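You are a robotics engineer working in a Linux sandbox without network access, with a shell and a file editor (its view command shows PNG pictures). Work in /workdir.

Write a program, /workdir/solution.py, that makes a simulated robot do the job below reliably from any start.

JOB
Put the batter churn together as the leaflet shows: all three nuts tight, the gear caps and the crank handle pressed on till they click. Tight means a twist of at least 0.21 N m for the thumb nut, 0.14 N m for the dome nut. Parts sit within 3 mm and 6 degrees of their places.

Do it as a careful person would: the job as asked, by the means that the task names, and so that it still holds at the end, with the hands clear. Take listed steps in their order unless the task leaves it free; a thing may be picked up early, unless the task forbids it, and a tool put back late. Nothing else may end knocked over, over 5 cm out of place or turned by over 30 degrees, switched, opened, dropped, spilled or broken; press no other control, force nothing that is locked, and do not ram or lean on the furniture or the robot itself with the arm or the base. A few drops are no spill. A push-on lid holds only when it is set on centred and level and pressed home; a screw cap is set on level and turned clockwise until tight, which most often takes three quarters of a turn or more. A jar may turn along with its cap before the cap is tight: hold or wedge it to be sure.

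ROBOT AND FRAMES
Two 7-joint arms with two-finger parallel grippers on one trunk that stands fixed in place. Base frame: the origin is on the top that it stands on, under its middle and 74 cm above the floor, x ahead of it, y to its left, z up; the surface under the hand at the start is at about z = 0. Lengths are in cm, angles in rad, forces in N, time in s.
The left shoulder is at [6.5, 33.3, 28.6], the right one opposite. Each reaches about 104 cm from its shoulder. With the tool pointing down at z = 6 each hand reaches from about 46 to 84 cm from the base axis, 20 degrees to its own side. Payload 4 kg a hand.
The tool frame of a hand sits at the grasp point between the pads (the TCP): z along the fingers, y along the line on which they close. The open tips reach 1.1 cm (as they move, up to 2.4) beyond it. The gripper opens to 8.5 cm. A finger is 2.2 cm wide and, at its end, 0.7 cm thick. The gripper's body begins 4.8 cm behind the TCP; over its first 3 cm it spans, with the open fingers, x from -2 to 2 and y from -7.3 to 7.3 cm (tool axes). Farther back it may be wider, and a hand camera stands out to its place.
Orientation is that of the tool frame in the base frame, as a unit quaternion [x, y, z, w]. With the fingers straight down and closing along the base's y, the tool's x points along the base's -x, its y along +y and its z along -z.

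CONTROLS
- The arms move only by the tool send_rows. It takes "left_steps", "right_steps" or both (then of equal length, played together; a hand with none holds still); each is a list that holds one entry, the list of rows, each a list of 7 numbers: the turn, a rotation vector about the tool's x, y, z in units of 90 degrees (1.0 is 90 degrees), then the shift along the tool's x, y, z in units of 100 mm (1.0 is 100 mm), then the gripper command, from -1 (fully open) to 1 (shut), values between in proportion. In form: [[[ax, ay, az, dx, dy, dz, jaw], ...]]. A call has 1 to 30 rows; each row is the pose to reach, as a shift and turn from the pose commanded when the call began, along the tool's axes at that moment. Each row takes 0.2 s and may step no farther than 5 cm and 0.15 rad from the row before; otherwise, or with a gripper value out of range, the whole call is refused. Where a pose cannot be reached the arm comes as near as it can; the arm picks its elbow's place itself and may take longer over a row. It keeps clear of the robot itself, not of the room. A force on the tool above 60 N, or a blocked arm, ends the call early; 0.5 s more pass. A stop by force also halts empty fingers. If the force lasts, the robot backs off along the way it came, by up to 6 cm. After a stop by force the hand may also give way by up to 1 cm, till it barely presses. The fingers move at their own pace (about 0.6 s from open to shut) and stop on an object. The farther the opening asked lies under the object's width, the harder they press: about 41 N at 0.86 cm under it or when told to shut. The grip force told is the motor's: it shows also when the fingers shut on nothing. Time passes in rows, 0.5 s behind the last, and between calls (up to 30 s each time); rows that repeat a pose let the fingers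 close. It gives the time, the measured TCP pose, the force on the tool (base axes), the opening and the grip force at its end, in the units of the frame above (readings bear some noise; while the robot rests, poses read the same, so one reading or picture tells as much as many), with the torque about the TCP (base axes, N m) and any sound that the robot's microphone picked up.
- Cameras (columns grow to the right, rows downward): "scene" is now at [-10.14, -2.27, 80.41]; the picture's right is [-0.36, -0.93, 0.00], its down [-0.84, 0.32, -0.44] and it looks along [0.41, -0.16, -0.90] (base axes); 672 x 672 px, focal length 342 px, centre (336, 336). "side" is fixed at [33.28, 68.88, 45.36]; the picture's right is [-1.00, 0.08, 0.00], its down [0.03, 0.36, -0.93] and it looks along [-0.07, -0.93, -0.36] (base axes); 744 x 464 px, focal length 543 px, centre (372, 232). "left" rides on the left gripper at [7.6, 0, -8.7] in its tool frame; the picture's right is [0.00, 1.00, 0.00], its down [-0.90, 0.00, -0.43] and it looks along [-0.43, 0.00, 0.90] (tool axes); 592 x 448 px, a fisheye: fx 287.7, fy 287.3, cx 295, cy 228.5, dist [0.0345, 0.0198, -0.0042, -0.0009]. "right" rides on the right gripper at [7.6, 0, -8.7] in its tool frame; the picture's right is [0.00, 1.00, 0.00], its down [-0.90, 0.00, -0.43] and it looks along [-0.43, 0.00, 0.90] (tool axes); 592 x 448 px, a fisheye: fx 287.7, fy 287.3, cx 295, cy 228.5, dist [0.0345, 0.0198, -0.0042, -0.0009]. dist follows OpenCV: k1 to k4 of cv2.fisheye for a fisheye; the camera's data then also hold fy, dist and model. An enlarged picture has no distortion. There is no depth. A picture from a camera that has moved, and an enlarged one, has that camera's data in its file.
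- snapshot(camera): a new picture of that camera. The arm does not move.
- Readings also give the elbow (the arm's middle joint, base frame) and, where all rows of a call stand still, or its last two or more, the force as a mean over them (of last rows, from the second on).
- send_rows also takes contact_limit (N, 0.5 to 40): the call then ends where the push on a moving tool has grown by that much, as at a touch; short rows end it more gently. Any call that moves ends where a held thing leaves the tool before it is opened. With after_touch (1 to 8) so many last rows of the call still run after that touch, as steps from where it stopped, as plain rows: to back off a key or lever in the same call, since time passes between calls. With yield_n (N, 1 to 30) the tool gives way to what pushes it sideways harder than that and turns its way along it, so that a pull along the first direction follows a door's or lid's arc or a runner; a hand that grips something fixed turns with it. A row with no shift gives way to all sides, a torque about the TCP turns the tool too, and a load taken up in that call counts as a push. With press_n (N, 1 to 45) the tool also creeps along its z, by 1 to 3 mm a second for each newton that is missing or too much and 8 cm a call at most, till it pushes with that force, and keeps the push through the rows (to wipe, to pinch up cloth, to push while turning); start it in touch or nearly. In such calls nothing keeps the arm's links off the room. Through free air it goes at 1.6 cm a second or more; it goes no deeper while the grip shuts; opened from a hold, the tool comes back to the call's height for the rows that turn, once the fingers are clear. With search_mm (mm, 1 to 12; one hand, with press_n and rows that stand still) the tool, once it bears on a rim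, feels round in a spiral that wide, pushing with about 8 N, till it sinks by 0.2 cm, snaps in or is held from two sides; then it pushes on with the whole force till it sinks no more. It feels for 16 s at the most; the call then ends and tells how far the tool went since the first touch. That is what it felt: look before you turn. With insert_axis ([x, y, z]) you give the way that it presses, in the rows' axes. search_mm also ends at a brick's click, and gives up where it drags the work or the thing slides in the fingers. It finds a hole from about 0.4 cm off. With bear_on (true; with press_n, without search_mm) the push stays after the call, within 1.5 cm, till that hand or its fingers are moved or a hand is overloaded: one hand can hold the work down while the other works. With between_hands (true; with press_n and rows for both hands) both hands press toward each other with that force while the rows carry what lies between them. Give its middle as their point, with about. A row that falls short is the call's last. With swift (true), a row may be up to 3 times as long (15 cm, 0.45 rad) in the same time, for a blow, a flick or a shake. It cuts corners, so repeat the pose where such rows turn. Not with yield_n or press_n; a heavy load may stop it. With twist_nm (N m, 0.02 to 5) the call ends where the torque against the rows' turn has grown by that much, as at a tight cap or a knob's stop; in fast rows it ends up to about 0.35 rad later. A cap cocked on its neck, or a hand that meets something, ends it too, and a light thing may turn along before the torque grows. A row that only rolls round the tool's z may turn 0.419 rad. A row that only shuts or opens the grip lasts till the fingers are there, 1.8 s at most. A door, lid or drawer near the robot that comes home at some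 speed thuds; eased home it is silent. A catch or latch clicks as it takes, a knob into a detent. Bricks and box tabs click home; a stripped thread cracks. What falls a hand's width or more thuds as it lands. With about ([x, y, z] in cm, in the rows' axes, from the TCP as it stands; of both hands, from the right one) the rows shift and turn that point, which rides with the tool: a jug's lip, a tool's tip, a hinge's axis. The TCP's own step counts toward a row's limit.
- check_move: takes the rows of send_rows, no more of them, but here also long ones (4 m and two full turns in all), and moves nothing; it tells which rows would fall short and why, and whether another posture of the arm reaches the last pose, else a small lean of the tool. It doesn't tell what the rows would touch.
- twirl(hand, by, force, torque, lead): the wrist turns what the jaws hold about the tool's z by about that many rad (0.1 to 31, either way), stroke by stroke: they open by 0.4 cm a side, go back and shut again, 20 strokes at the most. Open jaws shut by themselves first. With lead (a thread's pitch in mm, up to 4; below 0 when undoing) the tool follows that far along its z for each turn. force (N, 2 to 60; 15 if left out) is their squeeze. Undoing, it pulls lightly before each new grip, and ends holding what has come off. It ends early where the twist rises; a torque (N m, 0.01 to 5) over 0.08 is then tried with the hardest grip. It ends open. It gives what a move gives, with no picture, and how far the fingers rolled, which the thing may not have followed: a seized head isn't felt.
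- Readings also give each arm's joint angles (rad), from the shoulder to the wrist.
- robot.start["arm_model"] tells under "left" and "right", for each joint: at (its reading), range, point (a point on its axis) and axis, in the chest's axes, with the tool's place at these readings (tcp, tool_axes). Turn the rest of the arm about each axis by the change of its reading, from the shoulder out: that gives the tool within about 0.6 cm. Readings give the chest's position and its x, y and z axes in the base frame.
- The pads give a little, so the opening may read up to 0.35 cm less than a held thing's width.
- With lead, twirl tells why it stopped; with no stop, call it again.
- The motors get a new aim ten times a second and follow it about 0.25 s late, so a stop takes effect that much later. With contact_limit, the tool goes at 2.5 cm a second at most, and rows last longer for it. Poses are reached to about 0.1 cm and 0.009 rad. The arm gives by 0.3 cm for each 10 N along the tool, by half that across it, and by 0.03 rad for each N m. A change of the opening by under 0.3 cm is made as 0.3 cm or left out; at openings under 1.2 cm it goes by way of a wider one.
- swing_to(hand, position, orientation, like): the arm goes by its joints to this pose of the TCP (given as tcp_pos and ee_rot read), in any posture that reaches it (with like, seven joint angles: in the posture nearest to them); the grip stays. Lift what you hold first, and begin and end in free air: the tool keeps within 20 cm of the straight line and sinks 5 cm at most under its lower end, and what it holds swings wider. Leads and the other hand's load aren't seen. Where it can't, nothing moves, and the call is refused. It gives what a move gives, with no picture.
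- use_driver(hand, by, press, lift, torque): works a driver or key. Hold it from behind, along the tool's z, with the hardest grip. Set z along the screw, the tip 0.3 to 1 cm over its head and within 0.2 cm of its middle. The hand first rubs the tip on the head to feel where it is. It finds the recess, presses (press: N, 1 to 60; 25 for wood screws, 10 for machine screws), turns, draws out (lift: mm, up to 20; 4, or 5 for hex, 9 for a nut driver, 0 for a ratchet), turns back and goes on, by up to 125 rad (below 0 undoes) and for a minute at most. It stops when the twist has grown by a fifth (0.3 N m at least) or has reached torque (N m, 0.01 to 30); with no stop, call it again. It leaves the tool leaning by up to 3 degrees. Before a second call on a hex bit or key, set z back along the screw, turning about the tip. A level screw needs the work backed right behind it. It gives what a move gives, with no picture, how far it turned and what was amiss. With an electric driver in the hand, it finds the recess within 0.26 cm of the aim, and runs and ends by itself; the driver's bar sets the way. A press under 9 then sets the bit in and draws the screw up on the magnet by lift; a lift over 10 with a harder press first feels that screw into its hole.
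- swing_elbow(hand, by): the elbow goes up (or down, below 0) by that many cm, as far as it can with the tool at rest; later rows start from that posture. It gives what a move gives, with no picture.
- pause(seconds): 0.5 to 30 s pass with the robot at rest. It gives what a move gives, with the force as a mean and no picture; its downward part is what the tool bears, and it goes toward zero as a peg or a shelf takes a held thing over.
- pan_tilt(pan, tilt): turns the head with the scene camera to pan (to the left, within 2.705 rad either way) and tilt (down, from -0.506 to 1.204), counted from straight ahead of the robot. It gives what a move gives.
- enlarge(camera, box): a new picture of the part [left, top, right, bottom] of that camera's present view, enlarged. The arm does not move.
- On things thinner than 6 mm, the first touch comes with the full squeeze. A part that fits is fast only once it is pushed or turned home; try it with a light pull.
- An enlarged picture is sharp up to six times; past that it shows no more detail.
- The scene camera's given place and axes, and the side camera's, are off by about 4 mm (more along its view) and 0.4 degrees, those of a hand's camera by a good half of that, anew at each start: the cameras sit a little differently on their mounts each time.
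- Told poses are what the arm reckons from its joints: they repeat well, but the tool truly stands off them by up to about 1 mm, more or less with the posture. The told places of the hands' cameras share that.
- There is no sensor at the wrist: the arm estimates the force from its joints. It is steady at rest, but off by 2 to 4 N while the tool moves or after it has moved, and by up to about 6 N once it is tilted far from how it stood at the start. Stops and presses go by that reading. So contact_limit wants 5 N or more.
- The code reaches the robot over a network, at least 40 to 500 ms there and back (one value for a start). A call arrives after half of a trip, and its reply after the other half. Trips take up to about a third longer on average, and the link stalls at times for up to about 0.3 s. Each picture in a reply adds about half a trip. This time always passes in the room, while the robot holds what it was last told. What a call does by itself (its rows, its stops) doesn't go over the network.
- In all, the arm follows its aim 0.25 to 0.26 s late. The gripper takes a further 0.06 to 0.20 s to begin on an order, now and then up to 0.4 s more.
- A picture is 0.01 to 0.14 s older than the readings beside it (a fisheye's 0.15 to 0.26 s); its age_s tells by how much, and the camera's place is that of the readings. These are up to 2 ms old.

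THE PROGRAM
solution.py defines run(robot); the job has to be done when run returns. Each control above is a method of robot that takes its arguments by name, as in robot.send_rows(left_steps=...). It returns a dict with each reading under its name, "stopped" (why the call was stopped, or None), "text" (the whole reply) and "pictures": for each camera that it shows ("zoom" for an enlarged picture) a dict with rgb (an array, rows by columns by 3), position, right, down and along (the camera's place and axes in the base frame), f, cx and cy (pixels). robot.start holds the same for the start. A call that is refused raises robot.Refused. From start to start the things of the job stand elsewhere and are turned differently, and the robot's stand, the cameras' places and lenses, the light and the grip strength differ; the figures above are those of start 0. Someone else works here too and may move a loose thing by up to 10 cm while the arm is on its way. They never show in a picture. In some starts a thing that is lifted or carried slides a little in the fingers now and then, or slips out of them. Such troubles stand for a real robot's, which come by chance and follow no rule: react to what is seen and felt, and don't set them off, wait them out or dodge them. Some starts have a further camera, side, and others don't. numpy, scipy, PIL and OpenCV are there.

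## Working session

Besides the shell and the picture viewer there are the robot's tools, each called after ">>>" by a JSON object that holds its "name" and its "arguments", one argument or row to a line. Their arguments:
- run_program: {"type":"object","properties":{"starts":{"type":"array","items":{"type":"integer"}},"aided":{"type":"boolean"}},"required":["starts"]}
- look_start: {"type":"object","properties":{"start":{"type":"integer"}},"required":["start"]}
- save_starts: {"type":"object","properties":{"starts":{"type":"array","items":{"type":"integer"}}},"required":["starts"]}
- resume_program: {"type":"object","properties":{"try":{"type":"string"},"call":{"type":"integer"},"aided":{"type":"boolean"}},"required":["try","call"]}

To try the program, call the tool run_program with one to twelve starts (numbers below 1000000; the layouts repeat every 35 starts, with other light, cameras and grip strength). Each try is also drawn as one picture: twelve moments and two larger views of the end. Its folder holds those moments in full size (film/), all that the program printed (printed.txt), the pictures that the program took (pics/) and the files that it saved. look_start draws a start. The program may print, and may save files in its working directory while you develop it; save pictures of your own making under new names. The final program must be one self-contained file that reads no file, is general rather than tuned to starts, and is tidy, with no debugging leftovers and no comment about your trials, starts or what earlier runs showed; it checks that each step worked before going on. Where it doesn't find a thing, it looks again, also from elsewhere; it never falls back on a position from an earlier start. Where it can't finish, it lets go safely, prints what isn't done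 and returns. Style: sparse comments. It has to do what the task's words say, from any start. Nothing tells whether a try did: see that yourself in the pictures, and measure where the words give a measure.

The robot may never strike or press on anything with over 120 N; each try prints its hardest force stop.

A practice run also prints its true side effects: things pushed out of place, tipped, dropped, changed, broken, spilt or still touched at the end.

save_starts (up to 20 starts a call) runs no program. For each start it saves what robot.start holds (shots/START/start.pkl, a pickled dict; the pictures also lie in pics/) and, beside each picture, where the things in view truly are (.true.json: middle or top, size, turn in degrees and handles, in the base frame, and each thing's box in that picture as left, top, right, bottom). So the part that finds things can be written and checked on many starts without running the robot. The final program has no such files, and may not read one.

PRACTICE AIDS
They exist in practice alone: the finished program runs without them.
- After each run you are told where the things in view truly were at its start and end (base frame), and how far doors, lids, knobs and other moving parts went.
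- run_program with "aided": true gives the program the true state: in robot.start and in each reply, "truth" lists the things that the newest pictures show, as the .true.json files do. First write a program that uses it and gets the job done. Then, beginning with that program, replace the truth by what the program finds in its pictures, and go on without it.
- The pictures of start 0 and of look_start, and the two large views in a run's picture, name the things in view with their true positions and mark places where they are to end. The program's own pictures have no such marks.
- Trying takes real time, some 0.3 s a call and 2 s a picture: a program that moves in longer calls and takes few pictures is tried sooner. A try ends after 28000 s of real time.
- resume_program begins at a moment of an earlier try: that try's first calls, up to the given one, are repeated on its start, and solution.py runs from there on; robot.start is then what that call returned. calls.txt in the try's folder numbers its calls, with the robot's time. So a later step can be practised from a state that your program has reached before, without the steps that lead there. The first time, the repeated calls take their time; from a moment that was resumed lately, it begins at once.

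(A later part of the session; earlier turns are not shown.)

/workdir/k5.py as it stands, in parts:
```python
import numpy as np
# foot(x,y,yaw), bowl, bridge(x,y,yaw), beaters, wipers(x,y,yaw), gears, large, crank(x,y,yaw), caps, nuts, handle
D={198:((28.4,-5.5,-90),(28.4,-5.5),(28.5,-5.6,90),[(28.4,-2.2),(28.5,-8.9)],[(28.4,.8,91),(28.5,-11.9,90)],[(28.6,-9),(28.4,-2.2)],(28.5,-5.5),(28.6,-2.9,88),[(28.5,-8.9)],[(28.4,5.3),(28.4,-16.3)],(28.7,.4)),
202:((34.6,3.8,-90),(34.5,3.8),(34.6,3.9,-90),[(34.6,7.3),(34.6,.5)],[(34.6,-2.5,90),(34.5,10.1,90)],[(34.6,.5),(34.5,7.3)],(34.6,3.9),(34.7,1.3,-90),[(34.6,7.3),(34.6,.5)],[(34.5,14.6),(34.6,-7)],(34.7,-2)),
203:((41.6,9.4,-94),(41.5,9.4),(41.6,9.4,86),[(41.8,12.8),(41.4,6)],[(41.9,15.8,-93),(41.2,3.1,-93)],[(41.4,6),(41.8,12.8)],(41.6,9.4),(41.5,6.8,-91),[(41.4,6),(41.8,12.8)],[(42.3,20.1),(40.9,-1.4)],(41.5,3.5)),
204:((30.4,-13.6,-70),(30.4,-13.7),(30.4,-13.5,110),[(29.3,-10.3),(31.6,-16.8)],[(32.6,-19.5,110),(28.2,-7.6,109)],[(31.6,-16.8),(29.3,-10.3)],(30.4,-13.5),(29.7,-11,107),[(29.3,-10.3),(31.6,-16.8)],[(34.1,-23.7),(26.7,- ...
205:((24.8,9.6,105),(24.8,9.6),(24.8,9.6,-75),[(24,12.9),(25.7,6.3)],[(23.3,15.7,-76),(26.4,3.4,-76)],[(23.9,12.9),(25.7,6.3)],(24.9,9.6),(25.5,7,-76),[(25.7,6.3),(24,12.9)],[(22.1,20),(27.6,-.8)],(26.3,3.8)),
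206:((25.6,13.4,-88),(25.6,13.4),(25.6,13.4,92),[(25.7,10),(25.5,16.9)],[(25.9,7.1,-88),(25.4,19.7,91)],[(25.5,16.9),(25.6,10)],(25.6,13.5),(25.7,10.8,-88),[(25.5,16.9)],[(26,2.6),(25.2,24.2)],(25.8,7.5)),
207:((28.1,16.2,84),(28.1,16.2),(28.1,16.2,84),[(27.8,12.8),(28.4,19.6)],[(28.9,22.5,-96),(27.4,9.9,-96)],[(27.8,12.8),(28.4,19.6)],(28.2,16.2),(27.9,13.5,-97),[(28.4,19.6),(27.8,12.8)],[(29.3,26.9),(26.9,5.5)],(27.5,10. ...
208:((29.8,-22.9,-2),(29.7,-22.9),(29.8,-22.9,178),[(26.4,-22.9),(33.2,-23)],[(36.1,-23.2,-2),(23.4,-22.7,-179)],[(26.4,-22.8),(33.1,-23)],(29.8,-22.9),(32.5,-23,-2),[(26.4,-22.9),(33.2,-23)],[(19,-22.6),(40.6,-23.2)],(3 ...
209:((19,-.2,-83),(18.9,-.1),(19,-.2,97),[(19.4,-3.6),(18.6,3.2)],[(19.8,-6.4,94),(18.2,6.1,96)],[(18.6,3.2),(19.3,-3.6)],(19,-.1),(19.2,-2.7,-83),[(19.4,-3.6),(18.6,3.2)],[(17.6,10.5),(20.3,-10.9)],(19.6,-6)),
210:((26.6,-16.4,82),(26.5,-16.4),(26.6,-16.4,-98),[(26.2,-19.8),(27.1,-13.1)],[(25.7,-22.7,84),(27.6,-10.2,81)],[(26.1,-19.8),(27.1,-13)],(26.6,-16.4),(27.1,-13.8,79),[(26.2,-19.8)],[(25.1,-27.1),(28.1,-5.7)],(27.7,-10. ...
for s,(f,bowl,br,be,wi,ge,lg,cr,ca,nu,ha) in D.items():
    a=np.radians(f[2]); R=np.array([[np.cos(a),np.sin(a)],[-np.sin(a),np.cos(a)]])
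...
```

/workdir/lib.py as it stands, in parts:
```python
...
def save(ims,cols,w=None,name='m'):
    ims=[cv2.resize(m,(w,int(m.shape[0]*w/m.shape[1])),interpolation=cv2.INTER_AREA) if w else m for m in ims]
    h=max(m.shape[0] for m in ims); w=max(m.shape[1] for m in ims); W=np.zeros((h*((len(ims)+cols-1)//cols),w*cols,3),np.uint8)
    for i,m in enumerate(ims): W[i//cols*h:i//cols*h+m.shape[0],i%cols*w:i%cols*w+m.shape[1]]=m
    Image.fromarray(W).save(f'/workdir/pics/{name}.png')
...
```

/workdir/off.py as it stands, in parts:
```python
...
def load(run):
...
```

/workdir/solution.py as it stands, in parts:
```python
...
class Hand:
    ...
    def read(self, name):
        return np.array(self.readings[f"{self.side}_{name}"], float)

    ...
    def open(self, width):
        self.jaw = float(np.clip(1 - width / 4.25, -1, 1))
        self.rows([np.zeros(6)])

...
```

>>> {"name": "run_program", "arguments": {
  "starts": [221,222,223,224,225,226,227,228,229,230],
  "aided": false
}}

```text
start 221: the program ran to its end; ended at 2139 s after 785 calls; force stops 0; side effects: none; picture: runs/042_start221/film.png
truly, at the start (base frame, cm): churn foot middle [25.2, 15.5, 6.3], turned -94.0 degrees; steel mixing bowl middle [34.5, 52.9, 3.8], turned -116.0 degrees; churn bridge middle [16.1, 46.3, 5.3], turned -86.0 degrees; wire beater middle [51.0, -22.9, 1.6], turned 149.0 degrees; bowl wiper middle [40.3, -14.0, 5.3], turned -83.0 degrees; small gear middle [18.9, -4.4, 1.3], turned -86.0 degrees; wire beater middle [27.8, -39.7, 1.6], turned 118.0 degrees; bowl wiper middle [41.0, -19.5, 5.3], turned -83.0 degrees; small gear middle [19.2, -10.0, 1.3], turned -86.0 degrees; large gear middle [27.9, -15.4, 2.7], turned -86.0 degrees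; crank arm middle [26.2, -24.4, 1.7], turned -86.0 degrees; gear cap middle [24.2, -4.1, 1.1], turned -86.0 degrees; thumb nut middle [19.6, -15.6, 1.0], turned -86.0 degrees; gear cap middle [24.5, -9.1, 1.1], turned -86.0 degrees; thumb nut middle [20.0, -21.4, 1.0], turned -86.0 degrees; crank handle middle [20.3, -27.0, 2.2], turned -86.0 degrees
truly, at the end (base frame, cm): churn foot middle [25.2, 15.5, 6.3], turned -94.0 degrees; steel mixing bowl middle [25.2, 15.4, 5.2], turned 145.0 degrees; churn bridge middle [25.2, 15.5, 13.9], turned -94.0 degrees; wire beater middle [25.4, 18.8, 8.5], turned -48.0 degrees; bowl wiper middle [25.6, 21.8, 8.9], turned -93.0 degrees; small gear middle [25.0, 12.1, 13.0], turned -93.0 degrees; wire beater middle [25.0, 12.1, 8.5], turned -93.0 degrees; bowl wiper middle [24.8, 9.3, 8.9], turned -94.0 degrees; small gear middle [25.5, 18.8, 13.0], turned -48.0 degrees; large gear middle [25.2, 15.5, 14.4], turned -3.0 degrees; crank arm middle [25.1, 12.8, 16.6], turned -93.0 degrees; thumb nut middle [26.0, 26.3, 12.0], turned -90.0 degrees; gear cap middle [25.4, 18.8, 14.6], turned -49.0 degrees; thumb nut middle [24.5, 4.7, 12.0], turned -119.0 degrees; crank handle middle [24.9, 9.5, 18.1], turned -87.0 degrees; dome nut middle [25.2, 15.5, 17.8], turned -20.0 degrees
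The churn is assembled.

start 222: the program ran to its end; ended at 2314 s after 847 calls; force stops 0; side effects: none; picture: runs/042_start222/film.png
truly, at the start (base frame, cm): churn foot middle [37.1, 9.7, 6.3], turned -107.0 degrees; steel mixing bowl middle [43.4, 36.1, 3.8], turned -103.0 degrees; churn bridge middle [18.0, 19.0, 3.7], turned 78.0 degrees; wire beater middle [58.0, -35.9, 1.6], turned 167.0 degrees; bowl wiper middle [46.4, -24.0, 5.3], turned -90.0 degrees; small gear middle [27.6, -10.0, 1.3], turned -90.0 degrees; wire beater middle [11.1, -12.3, 1.6], turned -176.0 degrees; bowl wiper middle [46.4, -29.5, 5.3], turned -90.0 degrees; small gear middle [27.6, -15.6, 1.3], turned -90.0 degrees; large gear middle [35.9, -21.5, 2.7], turned -90.0 degrees; crank arm middle [33.6, -30.4, 1.7], turned -90.0 degrees; gear cap middle [32.9, -10.0, 1.1], turned -90.0 degrees; thumb nut middle [27.6, -21.2, 1.0], turned -90.0 degrees; gear cap middle [32.9, -15.0, 1.1], turned -90.0 degrees; thumb nut middle [27.6, -27.0, 1.0], turned -90.0 degrees; crank handle middle [27.6, -32.6, 2.2], turned -90.0 degrees
truly, at the end (base frame, cm): churn foot middle [37.1, 9.7, 6.3], turned -107.0 degrees; steel mixing bowl middle [37.0, 9.6, 5.2], turned -128.0 degrees; churn bridge middle [37.1, 9.8, 13.9], turned 73.0 degrees; wire beater middle [36.1, 6.6, 8.5], turned -153.0 degrees; bowl wiper middle [39.0, 15.8, 8.9], turned -105.0 degrees; small gear middle [36.1, 6.6, 13.0], turned -153.0 degrees; wire beater middle [38.1, 13.1, 8.5], turned -152.0 degrees; bowl wiper middle [35.2, 3.7, 8.9], turned -107.0 degrees; small gear middle [38.1, 13.0, 13.0], turned -63.0 degrees; large gear middle [37.1, 9.8, 14.4], turned -17.0 degrees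; crank arm middle [36.4, 7.2, 16.6], turned -107.0 degrees; gear cap middle [36.1, 6.6, 14.6], turned -95.0 degrees; thumb nut middle [40.3, 20.0, 12.0], turned -104.0 degrees; gear cap middle [38.1, 13.1, 14.6], turned -71.0 degrees; thumb nut middle [33.9, -0.6, 12.0], turned -120.0 degrees; crank handle middle [35.4, 4.1, 18.1], turned -29.0 degrees
The churn is assembled.

start 223: the program ran to its end; ended at 2585 s after 847 calls; force stops 0; side effects: none; picture: runs/042_start223/film.png
truly, at the start (base frame, cm): churn foot middle [36.8, 7.4, 6.3], turned 174.0 degrees; steel mixing bowl middle [42.4, 44.8, 3.8], turned -77.0 degrees; churn bridge middle [19.5, 34.6, 4.4], turned 63.0 degrees; wire beater middle [44.0, -42.2, 1.6], turned -104.0 degrees; bowl wiper middle [45.4, -21.4, 5.3], turned -93.0 degrees; small gear middle [25.5, -6.9, 1.3], turned -91.0 degrees; wire beater middle [60.5, -19.8, 1.7], turned -49.0 degrees; bowl wiper middle [45.1, -26.8, 5.3], turned -93.0 degrees; small gear middle [25.3, -12.5, 1.3], turned -91.0 degrees; large gear middle [33.5, -18.6, 2.7], turned -91.0 degrees; crank arm middle [31.0, -27.5, 1.7], turned -91.0 degrees; gear cap middle [30.8, -7.1, 1.1], turned -91.0 degrees; thumb nut middle [25.2, -18.1, 1.0], turned -91.0 degrees; gear cap middle [30.7, -12.1, 1.1], turned -91.0 degrees; thumb nut middle [25.1, -23.9, 1.0], turned -91.0 degrees; crank handle middle [25.0, -29.5, 2.2], turned -91.0 degrees
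truly, at the end (base frame, cm): churn foot middle [36.8, 7.4, 6.3], turned 174.0 degrees; steel mixing bowl middle [36.9, 7.5, 5.2], turned -132.0 degrees; churn bridge middle [36.8, 7.5, 13.9], turned 174.0 degrees; wire beater middle [33.5, 7.8, 8.5], turned -5.0 degrees; bowl wiper middle [30.5, 8.1, 8.9], turned -6.0 degrees; small gear middle [40.3, 7.1, 13.0], turned -50.0 degrees; wire beater middle [40.2, 7.1, 8.5], turned 40.0 degrees; bowl wiper middle [43.1, 6.8, 8.9], turned 177.0 degrees; small gear middle [33.4, 7.8, 13.0], turned -96.0 degrees; large gear middle [36.8, 7.4, 14.4], turned -6.0 degrees; crank arm middle [34.2, 7.7, 16.7], turned 174.0 degrees; gear cap middle [33.5, 7.8, 14.6], turned -85.0 degrees; thumb nut middle [26.1, 8.5, 12.0], turned -133.0 degrees; gear cap middle [40.2, 7.1, 14.6], turned -64.0 degrees; thumb nut middle [47.6, 6.4, 12.0], turned -120.0 degrees; crank handle middle [30.9, 8.0, 18.1], turned -64.0 degrees
The churn is assembled.

start 224: the program ran to its end; ended at 2214 s after 793 calls; force stops 0; side effects: none; picture: runs/042_start224/film.png
truly, at the start (base frame, cm): churn foot middle [30.0, 16.4, 6.3], turned 175.0 degrees; steel mixing bowl middle [38.2, 38.5, 3.8], turned -87.0 degrees; churn bridge middle [18.0, 49.3, 4.4], turned -121.0 degrees; wire beater middle [20.8, -0.2, 1.6], turned -129.0 degrees; bowl wiper middle [44.0, -26.7, 5.3], turned -95.0 degrees; small gear middle [25.4, -8.5, 1.3], turned -89.0 degrees; wire beater middle [59.0, -22.0, 1.6], turned -7.0 degrees; bowl wiper middle [43.5, -32.2, 5.3], turned -95.0 degrees; small gear middle [25.5, -14.1, 1.3], turned -89.0 degrees; large gear middle [33.9, -20.0, 2.7], turned -89.0 degrees; crank arm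 middle [31.7, -28.9, 1.7], turned -89.0 degrees; gear cap middle [30.7, -8.5, 1.1], turned -89.0 degrees; thumb nut middle [25.6, -19.7, 1.0], turned -89.0 degrees; gear cap middle [30.8, -13.5, 1.1], turned -89.0 degrees; thumb nut middle [25.6, -25.5, 1.0], turned -89.0 degrees; crank handle middle [25.7, -31.1, 2.2], turned -89.0 degrees
truly, at the end (base frame, cm): churn foot middle [30.0, 16.4, 6.3], turned 174.0 degrees; steel mixing bowl middle [30.0, 16.5, 5.2], turned -145.0 degrees; churn bridge middle [29.9, 16.4, 13.9], turned -6.0 degrees; wire beater middle [33.3, 16.1, 8.5], turned -52.0 degrees; bowl wiper middle [23.6, 17.1, 8.9], turned 173.0 degrees; small gear middle [33.3, 16.1, 13.0], turned -52.0 degrees; wire beater middle [26.5, 16.8, 8.5], turned 144.0 degrees; bowl wiper middle [36.2, 15.8, 8.9], turned 174.0 degrees; small gear middle [26.4, 16.7, 13.0], turned -36.0 degrees; large gear middle [29.9, 16.4, 14.4], turned -7.0 degrees; crank arm middle [32.6, 16.2, 16.7], turned -7.0 degrees; gear cap middle [26.5, 16.8, 14.6], turned -83.0 degrees; thumb nut middle [19.2, 17.5, 12.0], turned -124.0 degrees; gear cap middle [33.3, 16.1, 14.6], turned -48.0 degrees; thumb nut middle [40.7, 15.4, 12.0], turned -89.0 degrees; crank handle middle [35.9, 15.8, 18.1], turned -76.0 degrees
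Setting right: the bridge has moved.
The churn is assembled.

start 225: the program ran to its end; ended at 2160 s after 830 calls; force stops 0; side effects: none; picture: runs/042_start225/film.png
truly, at the start (base frame, cm): churn foot middle [35.2, -4.9, 6.3], turned -92.0 degrees; steel mixing bowl middle [41.3, 22.1, 3.8], turned -83.0 degrees; churn bridge middle [16.4, 14.0, 5.3], turned -122.0 degrees; wire beater middle [47.7, -4.6, 1.8], turned -7.0 degrees; bowl wiper middle [47.8, -41.5, 5.3], turned -82.0 degrees; small gear middle [25.7, -27.6, 1.3], turned -87.0 degrees; wire beater middle [43.6, -18.1, 1.8], turned 99.0 degrees; bowl wiper middle [48.5, -47.0, 5.3], turned -82.0 degrees; small gear middle [26.0, -33.2, 1.3], turned -87.0 degrees; large gear middle [34.6, -38.6, 2.7], turned -87.0 degrees; crank arm middle [32.8, -47.6, 1.7], turned -87.0 degrees; gear cap middle [31.0, -27.3, 1.1], turned -87.0 degrees; thumb nut middle [26.3, -38.8, 1.0], turned -87.0 degrees; gear cap middle [31.2, -32.3, 1.1], turned -87.0 degrees; thumb nut middle [26.6, -44.5, 1.0], turned -87.0 degrees; crank handle middle [26.9, -50.1, 2.2], turned -87.0 degrees
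truly, at the end (base frame, cm): churn foot middle [35.2, -4.9, 6.3], turned -92.0 degrees; steel mixing bowl middle [35.3, -5.0, 5.2], turned -88.0 degrees; churn bridge middle [35.2, -4.9, 13.9], turned 88.0 degrees; wire beater middle [35.1, -8.2, 8.5], turned 179.0 degrees; bowl wiper middle [35.5, 1.5, 8.9], turned 88.0 degrees; small gear middle [35.4, -1.5, 13.0], turned -90.0 degrees; wire beater middle [35.3, -1.5, 8.5], turned 0.0 degrees; bowl wiper middle [35.0, -11.2, 8.9], turned 88.0 degrees; small gear middle [35.1, -8.3, 13.0], turned -92.0 degrees; large gear middle [35.2, -4.8, 14.4], turned -2.0 degrees; crank arm middle [35.3, -2.2, 16.7], turned 88.0 degrees; gear cap middle [35.1, -8.2, 14.6], turned -91.0 degrees; thumb nut middle [35.5, 5.9, 12.0], turned -26.0 degrees; gear cap middle [35.3, -1.5, 14.6], turned -28.0 degrees; thumb nut middle [34.8, -15.7, 12.0], turned -57.0 degrees; crank handle middle [35.4, 1.1, 18.1], turned 52.0 degrees
Setting right: the small gear had to be put down.
The churn is assembled.

start 226: the program ran to its end; ended at 2211 s after 886 calls; force stops 0; side effects: none; picture: runs/042_start226/film.png
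truly, at the start (base frame, cm): churn foot middle [42.6, -11.4, 6.3], turned -84.0 degrees; steel mixing bowl middle [38.0, 18.2, 3.8], turned 31.0 degrees; churn bridge middle [12.4, 1.4, 4.7], turned 108.0 degrees; wire beater middle [26.2, -25.4, 1.8], turned 169.0 degrees; bowl wiper middle [45.3, -49.7, 5.3], turned -90.0 degrees; small gear middle [23.0, -38.7, 1.3], turned -83.0 degrees; wire beater middle [66.1, -47.0, 1.6], turned 171.0 degrees; bowl wiper middle [45.4, -55.2, 5.3], turned -90.0 degrees; small gear middle [23.7, -44.2, 1.3], turned -83.0 degrees; large gear middle [32.7, -49.0, 2.7], turned -83.0 degrees; crank arm middle [31.5, -58.1, 1.7], turned -83.0 degrees; gear cap middle [28.2, -38.0, 1.1], turned -83.0 degrees; thumb nut middle [24.4, -49.8, 1.0], turned -83.0 degrees; gear cap middle [28.9, -42.9, 1.1], turned -83.0 degrees; thumb nut middle [25.1, -55.5, 1.0], turned -83.0 degrees; crank handle middle [25.9, -61.1, 2.2], turned -83.0 degrees
truly, at the end (base frame, cm): churn foot middle [42.6, -11.4, 6.3], turned -84.0 degrees; steel mixing bowl middle [42.6, -11.5, 5.2], turned 39.0 degrees; churn bridge middle [42.7, -11.4, 13.9], turned -84.0 degrees; wire beater middle [43.1, -14.8, 8.5], turned 80.0 degrees; bowl wiper middle [41.9, -5.1, 8.9], turned 96.0 degrees; small gear middle [43.0, -14.8, 13.0], turned -99.0 degrees; wire beater middle [42.2, -8.0, 8.5], turned 54.0 degrees; bowl wiper middle [43.3, -17.7, 8.9], turned 97.0 degrees; small gear middle [42.2, -8.0, 13.0], turned 51.0 degrees; large gear middle [42.6, -11.3, 14.4], turned -84.0 degrees; crank arm middle [42.4, -8.7, 16.7], turned 94.0 degrees; gear cap middle [43.1, -14.8, 14.6], turned -81.0 degrees; thumb nut middle [41.4, -0.7, 12.0], turned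 -32.0 degrees; gear cap middle [42.2, -8.0, 14.6], turned -61.0 degrees; thumb nut middle [43.8, -22.1, 12.0], turned -79.0 degrees; crank handle middle [42.1, -5.4, 18.1], turned 18.0 degrees
Setting right: the bowl is not where it was.
Setting right: the crank arm has slipped out of the fingers.
The churn is assembled.

start 227: the program ran to its end; ended at 2173 s after 864 calls; force stops 0; side effects: none; picture: runs/042_start227/film.png
truly, at the start (base frame, cm): churn foot middle [31.8, 9.6, 6.3], turned -84.0 degrees; steel mixing bowl middle [41.8, 36.5, 3.8], turned -92.0 degrees; churn bridge middle [21.4, 46.2, 4.4], turned -103.0 degrees; wire beater middle [46.7, 0.1, 1.8], turned 133.0 degrees; bowl wiper middle [43.9, -28.3, 5.3], turned -96.0 degrees; small gear middle [16.6, -14.8, 1.3], turned -72.0 degrees; wire beater middle [65.3, -22.6, 1.6], turned -39.0 degrees; bowl wiper middle [43.3, -33.7, 5.3], turned -96.0 degrees; small gear middle [18.3, -20.1, 1.3], turned -72.0 degrees; large gear middle [28.1, -23.2, 2.7], turned -72.0 degrees; crank arm middle [28.6, -32.3, 1.7], turned -72.0 degrees; gear cap middle [21.6, -13.2, 1.1], turned -72.0 degrees; thumb nut middle [20.1, -25.5, 1.0], turned -72.0 degrees; gear cap middle [23.2, -17.9, 1.1], turned -72.0 degrees; thumb nut middle [21.9, -31.0, 1.0], turned -72.0 degrees; crank handle middle [23.6, -36.3, 2.2], turned -72.0 degrees
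truly, at the end (base frame, cm): churn foot middle [31.8, 9.6, 6.3], turned -84.0 degrees; steel mixing bowl middle [31.7, 9.5, 5.2], turned -153.0 degrees; churn bridge middle [31.8, 9.6, 13.9], turned 97.0 degrees; wire beater middle [31.4, 13.0, 8.5], turned -9.0 degrees; bowl wiper middle [32.5, 3.2, 8.9], turned -84.0 degrees; small gear middle [31.4, 13.0, 13.0], turned -99.0 degrees; wire beater middle [32.3, 6.2, 8.5], turned 52.0 degrees; bowl wiper middle [31.2, 15.8, 8.9], turned -83.0 degrees; small gear middle [32.3, 6.1, 13.0], turned -38.0 degrees; large gear middle [31.8, 9.6, 14.4], turned -84.0 degrees; crank arm middle [32.2, 6.9, 16.7], turned -84.0 degrees; gear cap middle [31.4, 13.0, 14.6], turned -77.0 degrees; thumb nut middle [33.0, -1.2, 12.0], turned -122.0 degrees; gear cap middle [32.3, 6.2, 14.6], turned -63.0 degrees; thumb nut middle [30.6, 20.3, 12.0], turned -77.0 degrees; crank handle middle [32.5, 3.6, 18.1], turned -59.0 degrees
Setting right: the thumb nut has slipped out of the fingers.
The churn is assembled.

start 228: the program ran to its end; ended at 2322 s after 847 calls; force stops 0; side effects: none; picture: runs/042_start228/film.png
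truly, at the start (base frame, cm): churn foot middle [33.4, -20.5, 6.3], turned -90.0 degrees; steel mixing bowl middle [42.1, 9.6, 3.8], turned -70.0 degrees; churn bridge middle [14.3, 4.9, 5.3], turned -113.0 degrees; wire beater middle [46.2, -19.6, 1.6], turned -129.0 degrees; bowl wiper middle [46.0, -54.6, 5.3], turned -90.0 degrees; small gear middle [23.1, -42.7, 1.3], turned -79.0 degrees; wire beater middle [58.9, -55.4, 1.6], turned -43.0 degrees; bowl wiper middle [45.9, -60.1, 5.3], turned -90.0 degrees; small gear middle [24.2, -48.2, 1.3], turned -79.0 degrees; large gear middle [33.5, -52.4, 2.7], turned -79.0 degrees; crank arm middle [33.0, -61.5, 1.7], turned -79.0 degrees; gear cap middle [28.3, -41.7, 1.1], turned -79.0 degrees; thumb nut middle [25.3, -53.7, 1.0], turned -79.0 degrees; gear cap middle [29.3, -46.6, 1.1], turned -79.0 degrees; thumb nut middle [26.4, -59.4, 1.0], turned -79.0 degrees; crank handle middle [27.5, -64.9, 2.2], turned -79.0 degrees
truly, at the end (base frame, cm): churn foot middle [33.4, -20.5, 6.3], turned -90.0 degrees; steel mixing bowl middle [33.4, -20.6, 5.2], turned -76.0 degrees; churn bridge middle [33.4, -20.5, 13.9], turned 90.0 degrees; wire beater middle [33.5, -17.1, 8.5], turned 135.0 degrees; bowl wiper middle [33.5, -14.2, 8.9], turned 91.0 degrees; small gear middle [33.5, -17.1, 13.0], turned 44.0 degrees; wire beater middle [33.4, -23.9, 8.5], turned 87.0 degrees; bowl wiper middle [33.5, -26.8, 8.9], turned 90.0 degrees; small gear middle [33.3, -23.9, 13.0], turned -2.0 degrees; large gear middle [33.4, -20.5, 14.4], turned 0.0 degrees; crank arm middle [33.5, -17.8, 16.7], turned 88.0 degrees; gear cap middle [33.4, -23.9, 14.6], turned -104.0 degrees; thumb nut middle [33.4, -9.7, 12.0], turned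 -21.0 degrees; gear cap middle [33.5, -17.1, 14.6], turned -20.0 degrees; thumb nut middle [33.4, -31.3, 12.0], turned -69.0 degrees; crank handle middle [33.6, -14.5, 18.1], turned 21.0 degrees
Setting right: the bowl is not where it was.
Setting right: the large gear has moved.
The churn is assembled.

start 229: the program ran to its end; ended at 2331 s after 868 calls; force stops 0; side effects: none; picture: runs/042_start229/film.png
truly, at the start (base frame, cm): churn foot middle [23.6, -17.8, 6.3], turned 173.0 degrees; steel mixing bowl middle [33.7, 6.9, 3.8], turned -103.0 degrees; churn bridge middle [12.2, 12.2, 4.6], turned -107.0 degrees; wire beater middle [49.3, -70.1, 1.6], turned -41.0 degrees; bowl wiper middle [46.4, -54.0, 5.3], turned -90.0 degrees; small gear middle [26.3, -42.6, 1.3], turned -107.0 degrees; wire beater middle [58.3, -54.1, 1.6], turned 42.0 degrees; bowl wiper middle [46.4, -59.5, 5.3], turned -90.0 degrees; small gear middle [24.7, -47.9, 1.3], turned -107.0 degrees; large gear middle [30.8, -56.0, 2.7], turned -107.0 degrees; crank arm middle [26.0, -63.8, 1.7], turned -107.0 degrees; gear cap middle [31.4, -44.2, 1.1], turned -107.0 degrees; thumb nut middle [23.0, -53.3, 1.0], turned -107.0 degrees; gear cap middle [29.9, -48.9, 1.1], turned -107.0 degrees; thumb nut middle [21.3, -58.8, 1.0], turned -107.0 degrees; crank handle middle [19.6, -64.2, 2.2], turned -107.0 degrees
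truly, at the end (base frame, cm): churn foot middle [23.6, -17.8, 6.3], turned 173.0 degrees; steel mixing bowl middle [23.5, -17.8, 5.2], turned -149.0 degrees; churn bridge middle [23.6, -17.8, 13.9], turned 173.0 degrees; wire beater middle [27.0, -18.1, 8.5], turned -140.0 degrees; bowl wiper middle [17.3, -17.1, 8.9], turned -7.0 degrees; small gear middle [20.3, -17.4, 13.0], turned -52.0 degrees; wire beater middle [20.2, -17.5, 8.5], turned 38.0 degrees; bowl wiper middle [29.8, -18.5, 8.9], turned -6.0 degrees; small gear middle [27.0, -18.2, 13.0], turned -140.0 degrees; large gear middle [23.5, -17.8, 14.4], turned -97.0 degrees; crank arm middle [26.2, -18.1, 16.7], turned -7.0 degrees; gear cap middle [20.2, -17.5, 14.6], turned -130.0 degrees; thumb nut middle [34.3, -19.0, 12.0], turned -79.0 degrees; gear cap middle [27.0, -18.1, 14.6], turned -51.0 degrees; thumb nut middle [12.9, -16.5, 12.0], turned -78.0 degrees; crank handle middle [29.5, -18.5, 18.1], turned -35.0 degrees
Setting right: the bridge is not where it was.
The churn is assembled.

start 230: the program ran to its end; ended at 1463 s after 522 calls; force stops 1, the hardest at 65 N; side effects: none; picture: runs/042_start230/film.png
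truly, at the start (base frame, cm): churn foot middle [30.9, -19.7, 6.3], turned -102.0 degrees; steel mixing bowl middle [40.3, 8.8, 3.8], turned -95.0 degrees; churn bridge middle [16.3, 8.7, 4.5], turned 88.0 degrees; wire beater middle [49.8, -70.4, 1.6], turned -105.0 degrees; bowl wiper middle [43.8, -55.3, 5.3], turned -87.0 degrees; small gear middle [24.4, -39.0, 1.3], turned -90.0 degrees; wire beater middle [47.3, -21.4, 1.8], turned 5.0 degrees; bowl wiper middle [44.0, -60.8, 5.3], turned -87.0 degrees; small gear middle [24.3, -44.6, 1.3], turned -90.0 degrees; large gear middle [32.6, -50.5, 2.7], turned -90.0 degrees; crank arm middle [30.3, -59.4, 1.7], turned -90.0 degrees; gear cap middle [29.7, -39.0, 1.1], turned -90.0 degrees; thumb nut middle [24.3, -50.2, 1.0], turned -90.0 degrees; gear cap middle [29.6, -44.0, 1.1], turned -90.0 degrees; thumb nut middle [24.3, -56.0, 1.0], turned -90.0 degrees; crank handle middle [24.3, -61.6, 2.2], turned -90.0 degrees
truly, at the end (base frame, cm): churn foot middle [40.4, 7.4, 6.3], turned -28.0 degrees; steel mixing bowl middle [40.4, 7.5, 5.2], turned -76.0 degrees; churn bridge middle [40.4, 7.4, 13.9], turned -29.0 degrees; wire beater middle [49.8, -70.4, 1.6], turned -105.0 degrees; bowl wiper middle [43.8, -55.3, 5.3], turned -87.0 degrees; small gear middle [24.4, -39.0, 1.3], turned -90.0 degrees; wire beater middle [47.3, -21.4, 1.8], turned 5.0 degrees; bowl wiper middle [44.0, -60.8, 5.3], turned -87.0 degrees; small gear middle [24.3, -44.6, 1.3], turned -90.0 degrees; large gear middle [32.6, -50.5, 2.7], turned -90.0 degrees; crank arm middle [30.3, -59.4, 1.7], turned -90.0 degrees; gear cap middle [29.7, -39.0, 1.1], turned -90.0 degrees; thumb nut middle [47.9, -9.0, 0.6], turned -38.0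 degrees; gear cap middle [29.6, -44.0, 1.1], turned -90.0 degrees; thumb nut middle [50.0, 2.3, 12.7], turned -103.0 degrees; crank handle middle [24.3, -61.6, 2.2], turned -90.0 degrees
Setting right: the bowl is not where it was.
Setting right: the thumb nut is not where it was.
Setting right: the thumb nut is not where it was.
Setting right: the thumb nut is caught.
Setting right: the arm was stopped on its way.
Setting right: the thumb nut has slipped out of the fingers.
Setting right: the foot does not show where it was.
Setting right: the thumb nut is not where it was.
Setting right: the foot does not show where it was.
Setting right: the foot does not show where it was.
Setting right: the arm was stopped on its way.
Setting right: the foot does not show where it was.
Setting right: the foot does not show where it was.
Stopped, as it went wrong 12 times. Not done: thumb nuts, wipers, beaters, small gears, gear caps, large gear, crank arm, dome nut, crank handle.
Setting right: the arm was stopped on its way.
```

View /workdir/runs/042_start230/film.png

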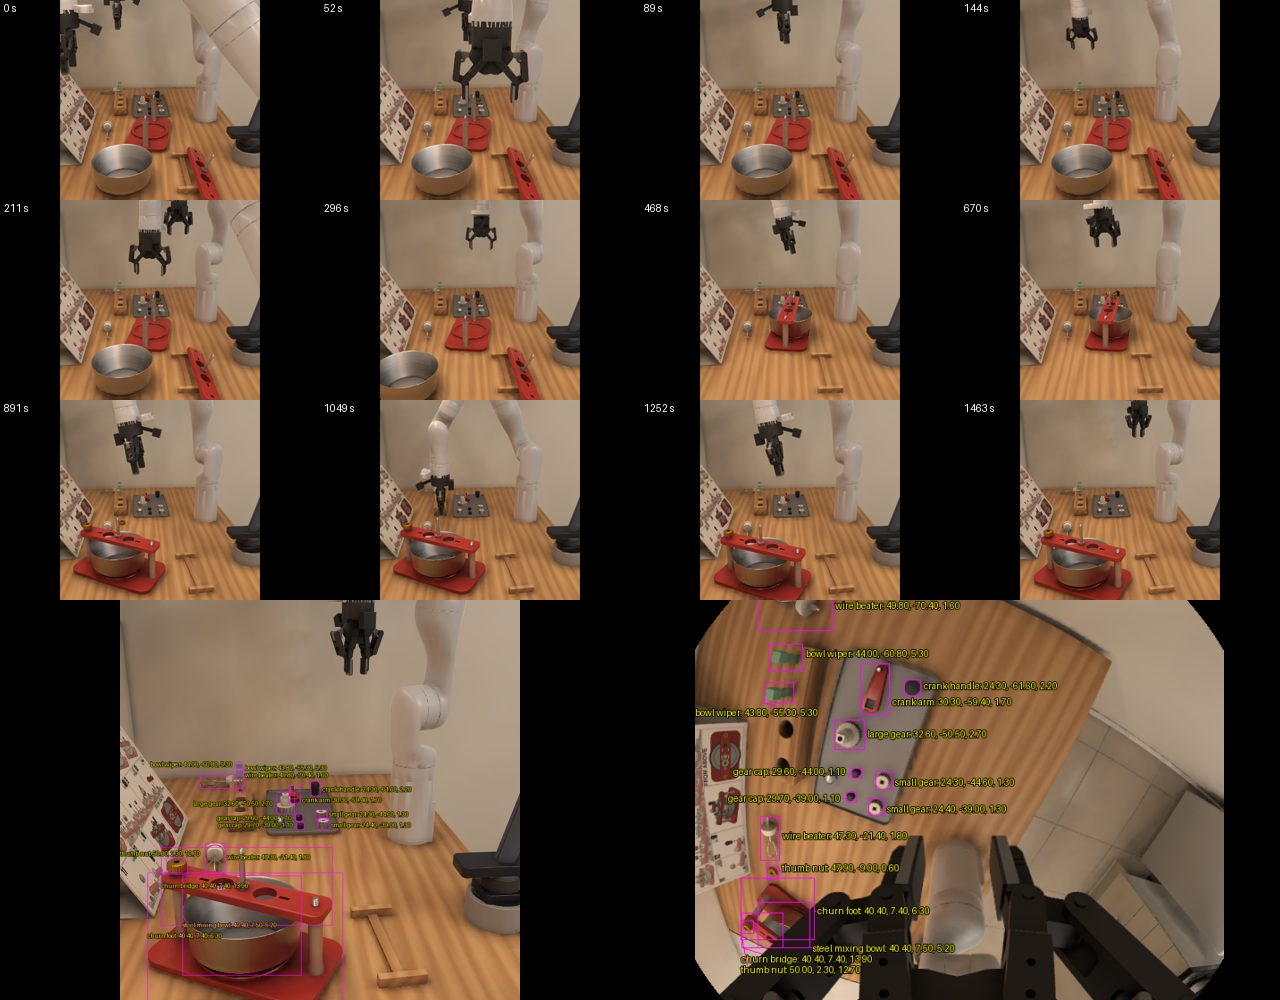

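```bash
cd /workdir; cmp solution.py final_v5.py && echo same; python - <<'E'
import re
s=open('k5.py').read(); tail=s[s.index('for s,(f,'):]
D='''import numpy as np
D={221:((25.2,15.5,-94),(25.2,15.4),(25.2,15.5,-94),[(25.4,18.8),(25,12.1)],[(25.6,21.8,-93),(24.8,9.3,-94)],[(25,12.1),(25.5,18.8)],(25.2,15.5),(25.1,12.8,-93),[(25.4,18.8)],[(26,26.3),(24.5,4.7)],(24.9,9.5)),
222:((37.1,9.7,-107),(37,9.6),(37.1,9.8,73),[(36.1,6.6),(38.1,13.1)],[(39,15.8,-105),(35.2,3.7,-107)],[(36.1,6.6),(38.1,13)],(37.1,9.8),(36.4,7.2,-107),[(36.1,6.6),(38.1,13.1)],[(40.3,20),(33.9,-.6)],(35.4,4.1)),
223:((36.8,7.4,174),(36.9,7.5),(36.8,7.5,174),[(33.5,7.8),(40.2,7.1)],[(30.5,8.1,-6),(43.1,6.8,177)],[(40.3,7.1),(33.4,7.8)],(36.8,7.4),(34.2,7.7,174),[(33.5,7.8),(40.2,7.1)],[(26.1,8.5),(47.6,6.4)],(30.9,8)),
224:((30,16.4,174),(30,16.5),(29.9,16.4,-6),[(33.3,16.1),(26.5,16.8)],[(23.6,17.1,173),(36.2,15.8,174)],[(33.3,16.1),(26.4,16.7)],(29.9,16.4),(32.6,16.2,-7),[(26.5,16.8),(33.3,16.1)],[(19.2,17.5),(40.7,15.4)],(35.9,15.8)),
225:((35.2,-4.9,-92),(35.3,-5),(35.2,-4.9,88),[(35.1,-8.2),(35.3,-1.5)],[(35.5,1.5,88),(35,-11.2,88)],[(35.4,-1.5),(35.1,-8.3)],(35.2,-4.8),(35.3,-2.2,88),[(35.1,-8.2),(35.3,-1.5)],[(35.5,5.9),(34.8,-15.7)],(35.4,1.1)),
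226:((42.6,-11.4,-84),(42.6,-11.5),(42.7,-11.4,-84),[(43.1,-14.8),(42.2,-8)],[(41.9,-5.1,96),(43.3,-17.7,97)],[(43,-14.8),(42.2,-8)],(42.6,-11.3),(42.4,-8.7,94),[(43.1,-14.8),(42.2,-8)],[(41.4,-.7),(43.8,-22.1)],(42.1,-5.4)),
227:((31.8,9.6,-84),(31.7,9.5),(31.8,9.6,97),[(31.4,13),(32.3,6.2)],[(32.5,3.2,-84),(31.2,15.8,-83)],[(31.4,13),(32.3,6.1)],(31.8,9.6),(32.2,6.9,-84),[(31.4,13),(32.3,6.2)],[(33,-1.2),(30.6,20.3)],(32.5,3.6)),
228:((33.4,-20.5,-90),(33.4,-20.6),(33.4,-20.5,90),[(33.5,-17.1),(33.4,-23.9)],[(33.5,-14.2,91),(33.5,-26.8,90)],[(33.5,-17.1),(33.3,-23.9)],(33.4,-20.5),(33.5,-17.8,88),[(33.4,-23.9),(33.5,-17.1)],[(33.4,-9.7),(33.4,-31.3)],(33.6,-14.5)),
229:((23.6,-17.8,173),(23.5,-17.8),(23.6,-17.8,173),[(27,-18.1),(20.2,-17.5)],[(17.3,-17.1,-7),(29.8,-18.5,-6)],[(20.3,-17.4),(27,-18.2)],(23.5,-17.8),(26.2,-18.1,-7),[(20.2,-17.5),(27,-18.1)],[(34.3,-19),(12.9,-16.5)],(29.5,-18.5))}
'''
exec(D+tail)
E
cat k6.py; grep -v "pause\|enlarge\|snapshot" runs/042_start230/calls.txt | awk '$1>215 && $1<400' | cut -d' ' -f1,2,4 | paste - - - - - - - -; ls runs/042_start230/pics | grep -E "_(left|right).png" | paste -s | cut -c1-1200
```

```text
same
221 mm: bowl 1.0 bridge 0.0 beaters 1.0 wipers 1.2 gears 1.1 large 0.0 crank 1.0 caps 1.0 nuts 0.7 handle 1.3 deg: wipers 1 crank 1 bridge 0
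222 mm: bowl 1.4 bridge 1.0 beaters 0.5 wipers 0.7 gears 0.5 large 0.0 crank 1.0 caps 0.5 nuts 1.2 handle 0.4 deg: wipers 2 crank 0 bridge 0
223 mm: bowl 1.4 bridge 1.0 beaters 1.0 wipers 0.6 gears 1.3 large 1.0 crank 0.8 caps 1.0 nuts 1.3 handle 1.2 deg: wipers 3 crank 0 bridge 0
224 mm: bowl 1.0 bridge 1.0 beaters 0.6 wipers 0.6 gears 1.3 large 0.0 crank 1.0 caps 0.6 nuts 1.5 handle 0.9 deg: wipers 1 crank 1 bridge 0
225 mm: bowl 1.4 bridge 0.0 beaters 1.0 wipers 1.1 gears 0.8 large 1.0 crank 0.5 caps 1.0 nuts 0.8 handle 0.5 deg: wipers 0 crank 0 bridge 0
226 mm: bowl 1.0 bridge 1.0 beaters 1.5 wipers 1.4 gears 1.5 large 1.4 crank 0.7 caps 1.5 nuts 1.7 handle 0.9 deg: wipers 1 crank 2 bridge 0
227 mm: bowl 1.4 bridge 0.0 beaters 1.5 wipers 1.1 gears 1.9 large 0.0 crank 1.4 caps 1.5 nuts 1.1 handle 1.1 deg: wipers 1 crank 0 bridge 1
228 mm: bowl 1.0 bridge 0.0 beaters 1.0 wipers 1.0 gears 1.0 large 0.0 crank 1.1 caps 1.0 nuts 0.2 handle 2.1 deg: wipers 1 crank 2 bridge 0
229 mm: bowl 1.0 bridge 0.0 beaters 1.2 wipers 1.1 gears 0.8 large 1.0 crank 0.4 caps 1.2 nuts 1.1 handle 0.3 deg: wipers 1 crank 0 bridge 0
import glob,numpy as np,cv2
from PIL import Image
ims=[]
for s in (198,202,203,204,205,206,207,208,209,210):
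    fs=sorted(glob.glob(f'runs/037_start{s}/pics/*.png'),key=lambda f:int(f.split('/')[-1].split('_')[0]))
    f=[f for f in fs if 'zoom' not in f][-1]; m=np.clip(np.array(Image.open(f).convert('RGB'))*1.3,0,255).astype(np.uint8)[20:320,146:446]
    m=cv2.resize(m,(400,400),interpolation=cv2.INTER_CUBIC); cv2.putText(m,str(s),(3,20),0,0.7,(0,255,0),2); ims.append(m)
Image.fromarray(np.vstack([np.hstack(ims[:5]),np.hstack(ims[5:])])).save('pics/m.png')
216 426.6 send_rows	217 427.7 send_rows	218 429.3 send_rows	219 432.5 send_rows	224 444.0 swing_to	225 446.8 swing_to	226 449.6 swing_to	227 451.1 send_rows
228 454.3 swing_to	231 465.3 swing_to	232 466.4 send_rows	242 490.6 swing_to	245 501.9 swing_to	248 513.8 swing_to	249 517.0 swing_to	250 519.9 swing_to
251 521.3 send_rows	254 529.0 swing_to	255 532.0 swing_to	256 533.5 send_rows	257 537.7 swing_to	260 542.6 send_rows	261 545.3 send_rows	264 549.1 send_rows
265 550.7 send_rows	266 552.4 send_rows	267 554.8 send_rows	270 560.8 swing_to	271 564.2 swing_to	276 569.8 send_rows	277 571.4 send_rows	280 574.5 send_rows
281 576.1 send_rows	282 578.4 send_rows	283 579.4 send_rows	284 581.0 send_rows	287 584.6 send_rows	288 586.2 swing_to	292 591.7 send_rows	293 594.5 send_rows
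296 606.8 swing_to	297 607.9 send_rows	305 635.0 swing_to	310 648.2 swing_to	313 660.5 swing_to	316 669.6 swing_to	317 673.9 swing_to	318 675.5 send_rows
319 678.5 swing_to	320 681.3 swing_to	321 684.2 swing_to	324 689.3 send_rows	325 692.1 send_rows	328 696.5 send_rows	329 698.1 send_rows	330 699.8 send_rows
331 702.7 send_rows	332 704.1 send_rows	333 708.2 swing_to	334 709.7 swing_to	335 710.8 swing_to	336 715.2 send_rows	337 719.1 swing_to	338 720.6 send_rows
341 733.3 swing_to	344 747.5 swing_to	347 756.8 swing_to	348 760.4 swing_to	349 763.5 swing_to	352 773.1 swing_to	356 782.9 send_rows	357 785.5 swing_to
360 790.5 send_rows	361 794.4 send_rows	364 798.3 send_rows	365 799.9 send_rows	366 801.0 send_rows	367 803.4 send_rows	370 808.7 swing_to	374 824.0 swing_to
375 825.8 send_rows	376 829.6 send_rows	377 831.1 send_rows	378 832.8 send_rows	379 840.9 swing_to	380 842.1 send_rows	383 867.1 swing_to	386 891.2 swing_to
389 902.8 swing_to	392 920.6 swing_to	395 934.0 swing_to	398 940.9 swing_to	399 942.3 send_rows			
000_left.png	000_right.png	008_left.png	036_right.png	052_left.png	069_right.png	078_right.png	085_right.png	091_right.png	096_right.png	102_right.png	107_right.png	119_left.png	124_left.png	130_left.png	136_left.png	141_left.png	152_left.png	157_left.png	161_left.png	164_left.png	172_right.png	177_right.png	182_right.png	188_right.png	192_right.png	193_right.png	209_right.png	241_left.png	272_right.png	282_right.png	286_right.png	292_left.png	315_right.png	331_right.png	341_right.png	350_right.png	355_right.png	358_right.png	385_left.png	388_left.png	392_left.png	397_right.png	400_right.png	420_right.png	430_right.png	433_right.png	437_right.png	440_right.png	443_right.png	446_right.png	458_left.png	462_left.png	466_left.png	472_right.png	493_right.png	496_right.png	499_right.png	503_right.png	506_right.png	509_right.png	513_right.png	517_right.png	522_right.png	525_right.png	529_right.png	532_right.png	535_right.png	538_right.png	542_right.png	546_right.png	549_right.png	552_right.png	555_right.png	558_right.png	562_right.png	565_right.png	569_right.png
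```

```bash
cd /workdir; python - <<'E'
import glob,numpy as np,cv2,json
from PIL import Image
def tile(f,t,crop=False):
    m=np.clip(np.array(Image.open(f).convert('RGB'))*1.3,0,255).astype(np.uint8)
    m=m[20:320,146:446] if crop else m
    m=cv2.resize(m,(300,270),interpolation=cv2.INTER_AREA); cv2.putText(m,t,(3,20),0,0.6,(0,255,0),2); return m
num=lambda f:int(f.split('/')[-1].split('_')[0])
fs=sorted(glob.glob('runs/042_start230/pics/*.png'),key=num)
sel=[f for f in fs if 340<=num(f)<=400]
sel=sel[-15:]
A=[tile(f,f.split('/')[-1][:-4]) for f in sel]
for f in sel: print(f.split('/')[-1], np.round(json.load(open(f[:-4]+'.json'))['position'],0), end='; ')
for s in range(221,230):
    f=[f for f in sorted(glob.glob(f'runs/042_start{s}/pics/*.png'),key=num) if 'zoom' not in f][-1]; A.append(tile(f,str(s),True))
A+= [np.zeros_like(A[0])]*(-len(A)%5)
Image.fromarray(np.vstack([np.hstack(A[i:i+5]) for i in range(0,len(A),5)])).save('pics/m.png')
E
```

```text
344_zoom.png [ 30. -29.  38.]; 345_zoom.png [ 30. -29.  38.]; 346_zoom.png [ 30. -29.  38.]; 350_right.png [ 30. -37.  38.]; 351_zoom.png [ 30. -37.  38.]; 352_zoom.png [ 30. -37.  38.]; 355_right.png [ 40. -33.  38.]; 358_right.png [ 23. -16.  38.]; 367_zoom.png [ 30. -30.  30.]; 371_zoom.png [ 33. -37.  25.]; 385_left.png [46.  6. 38.]; 388_left.png [36.  7. 38.]; 392_left.png [36. -5. 38.]; 397_right.png [ 45. -45.  38.]; 400_right.png [ 55. -33.  38.]; 
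```

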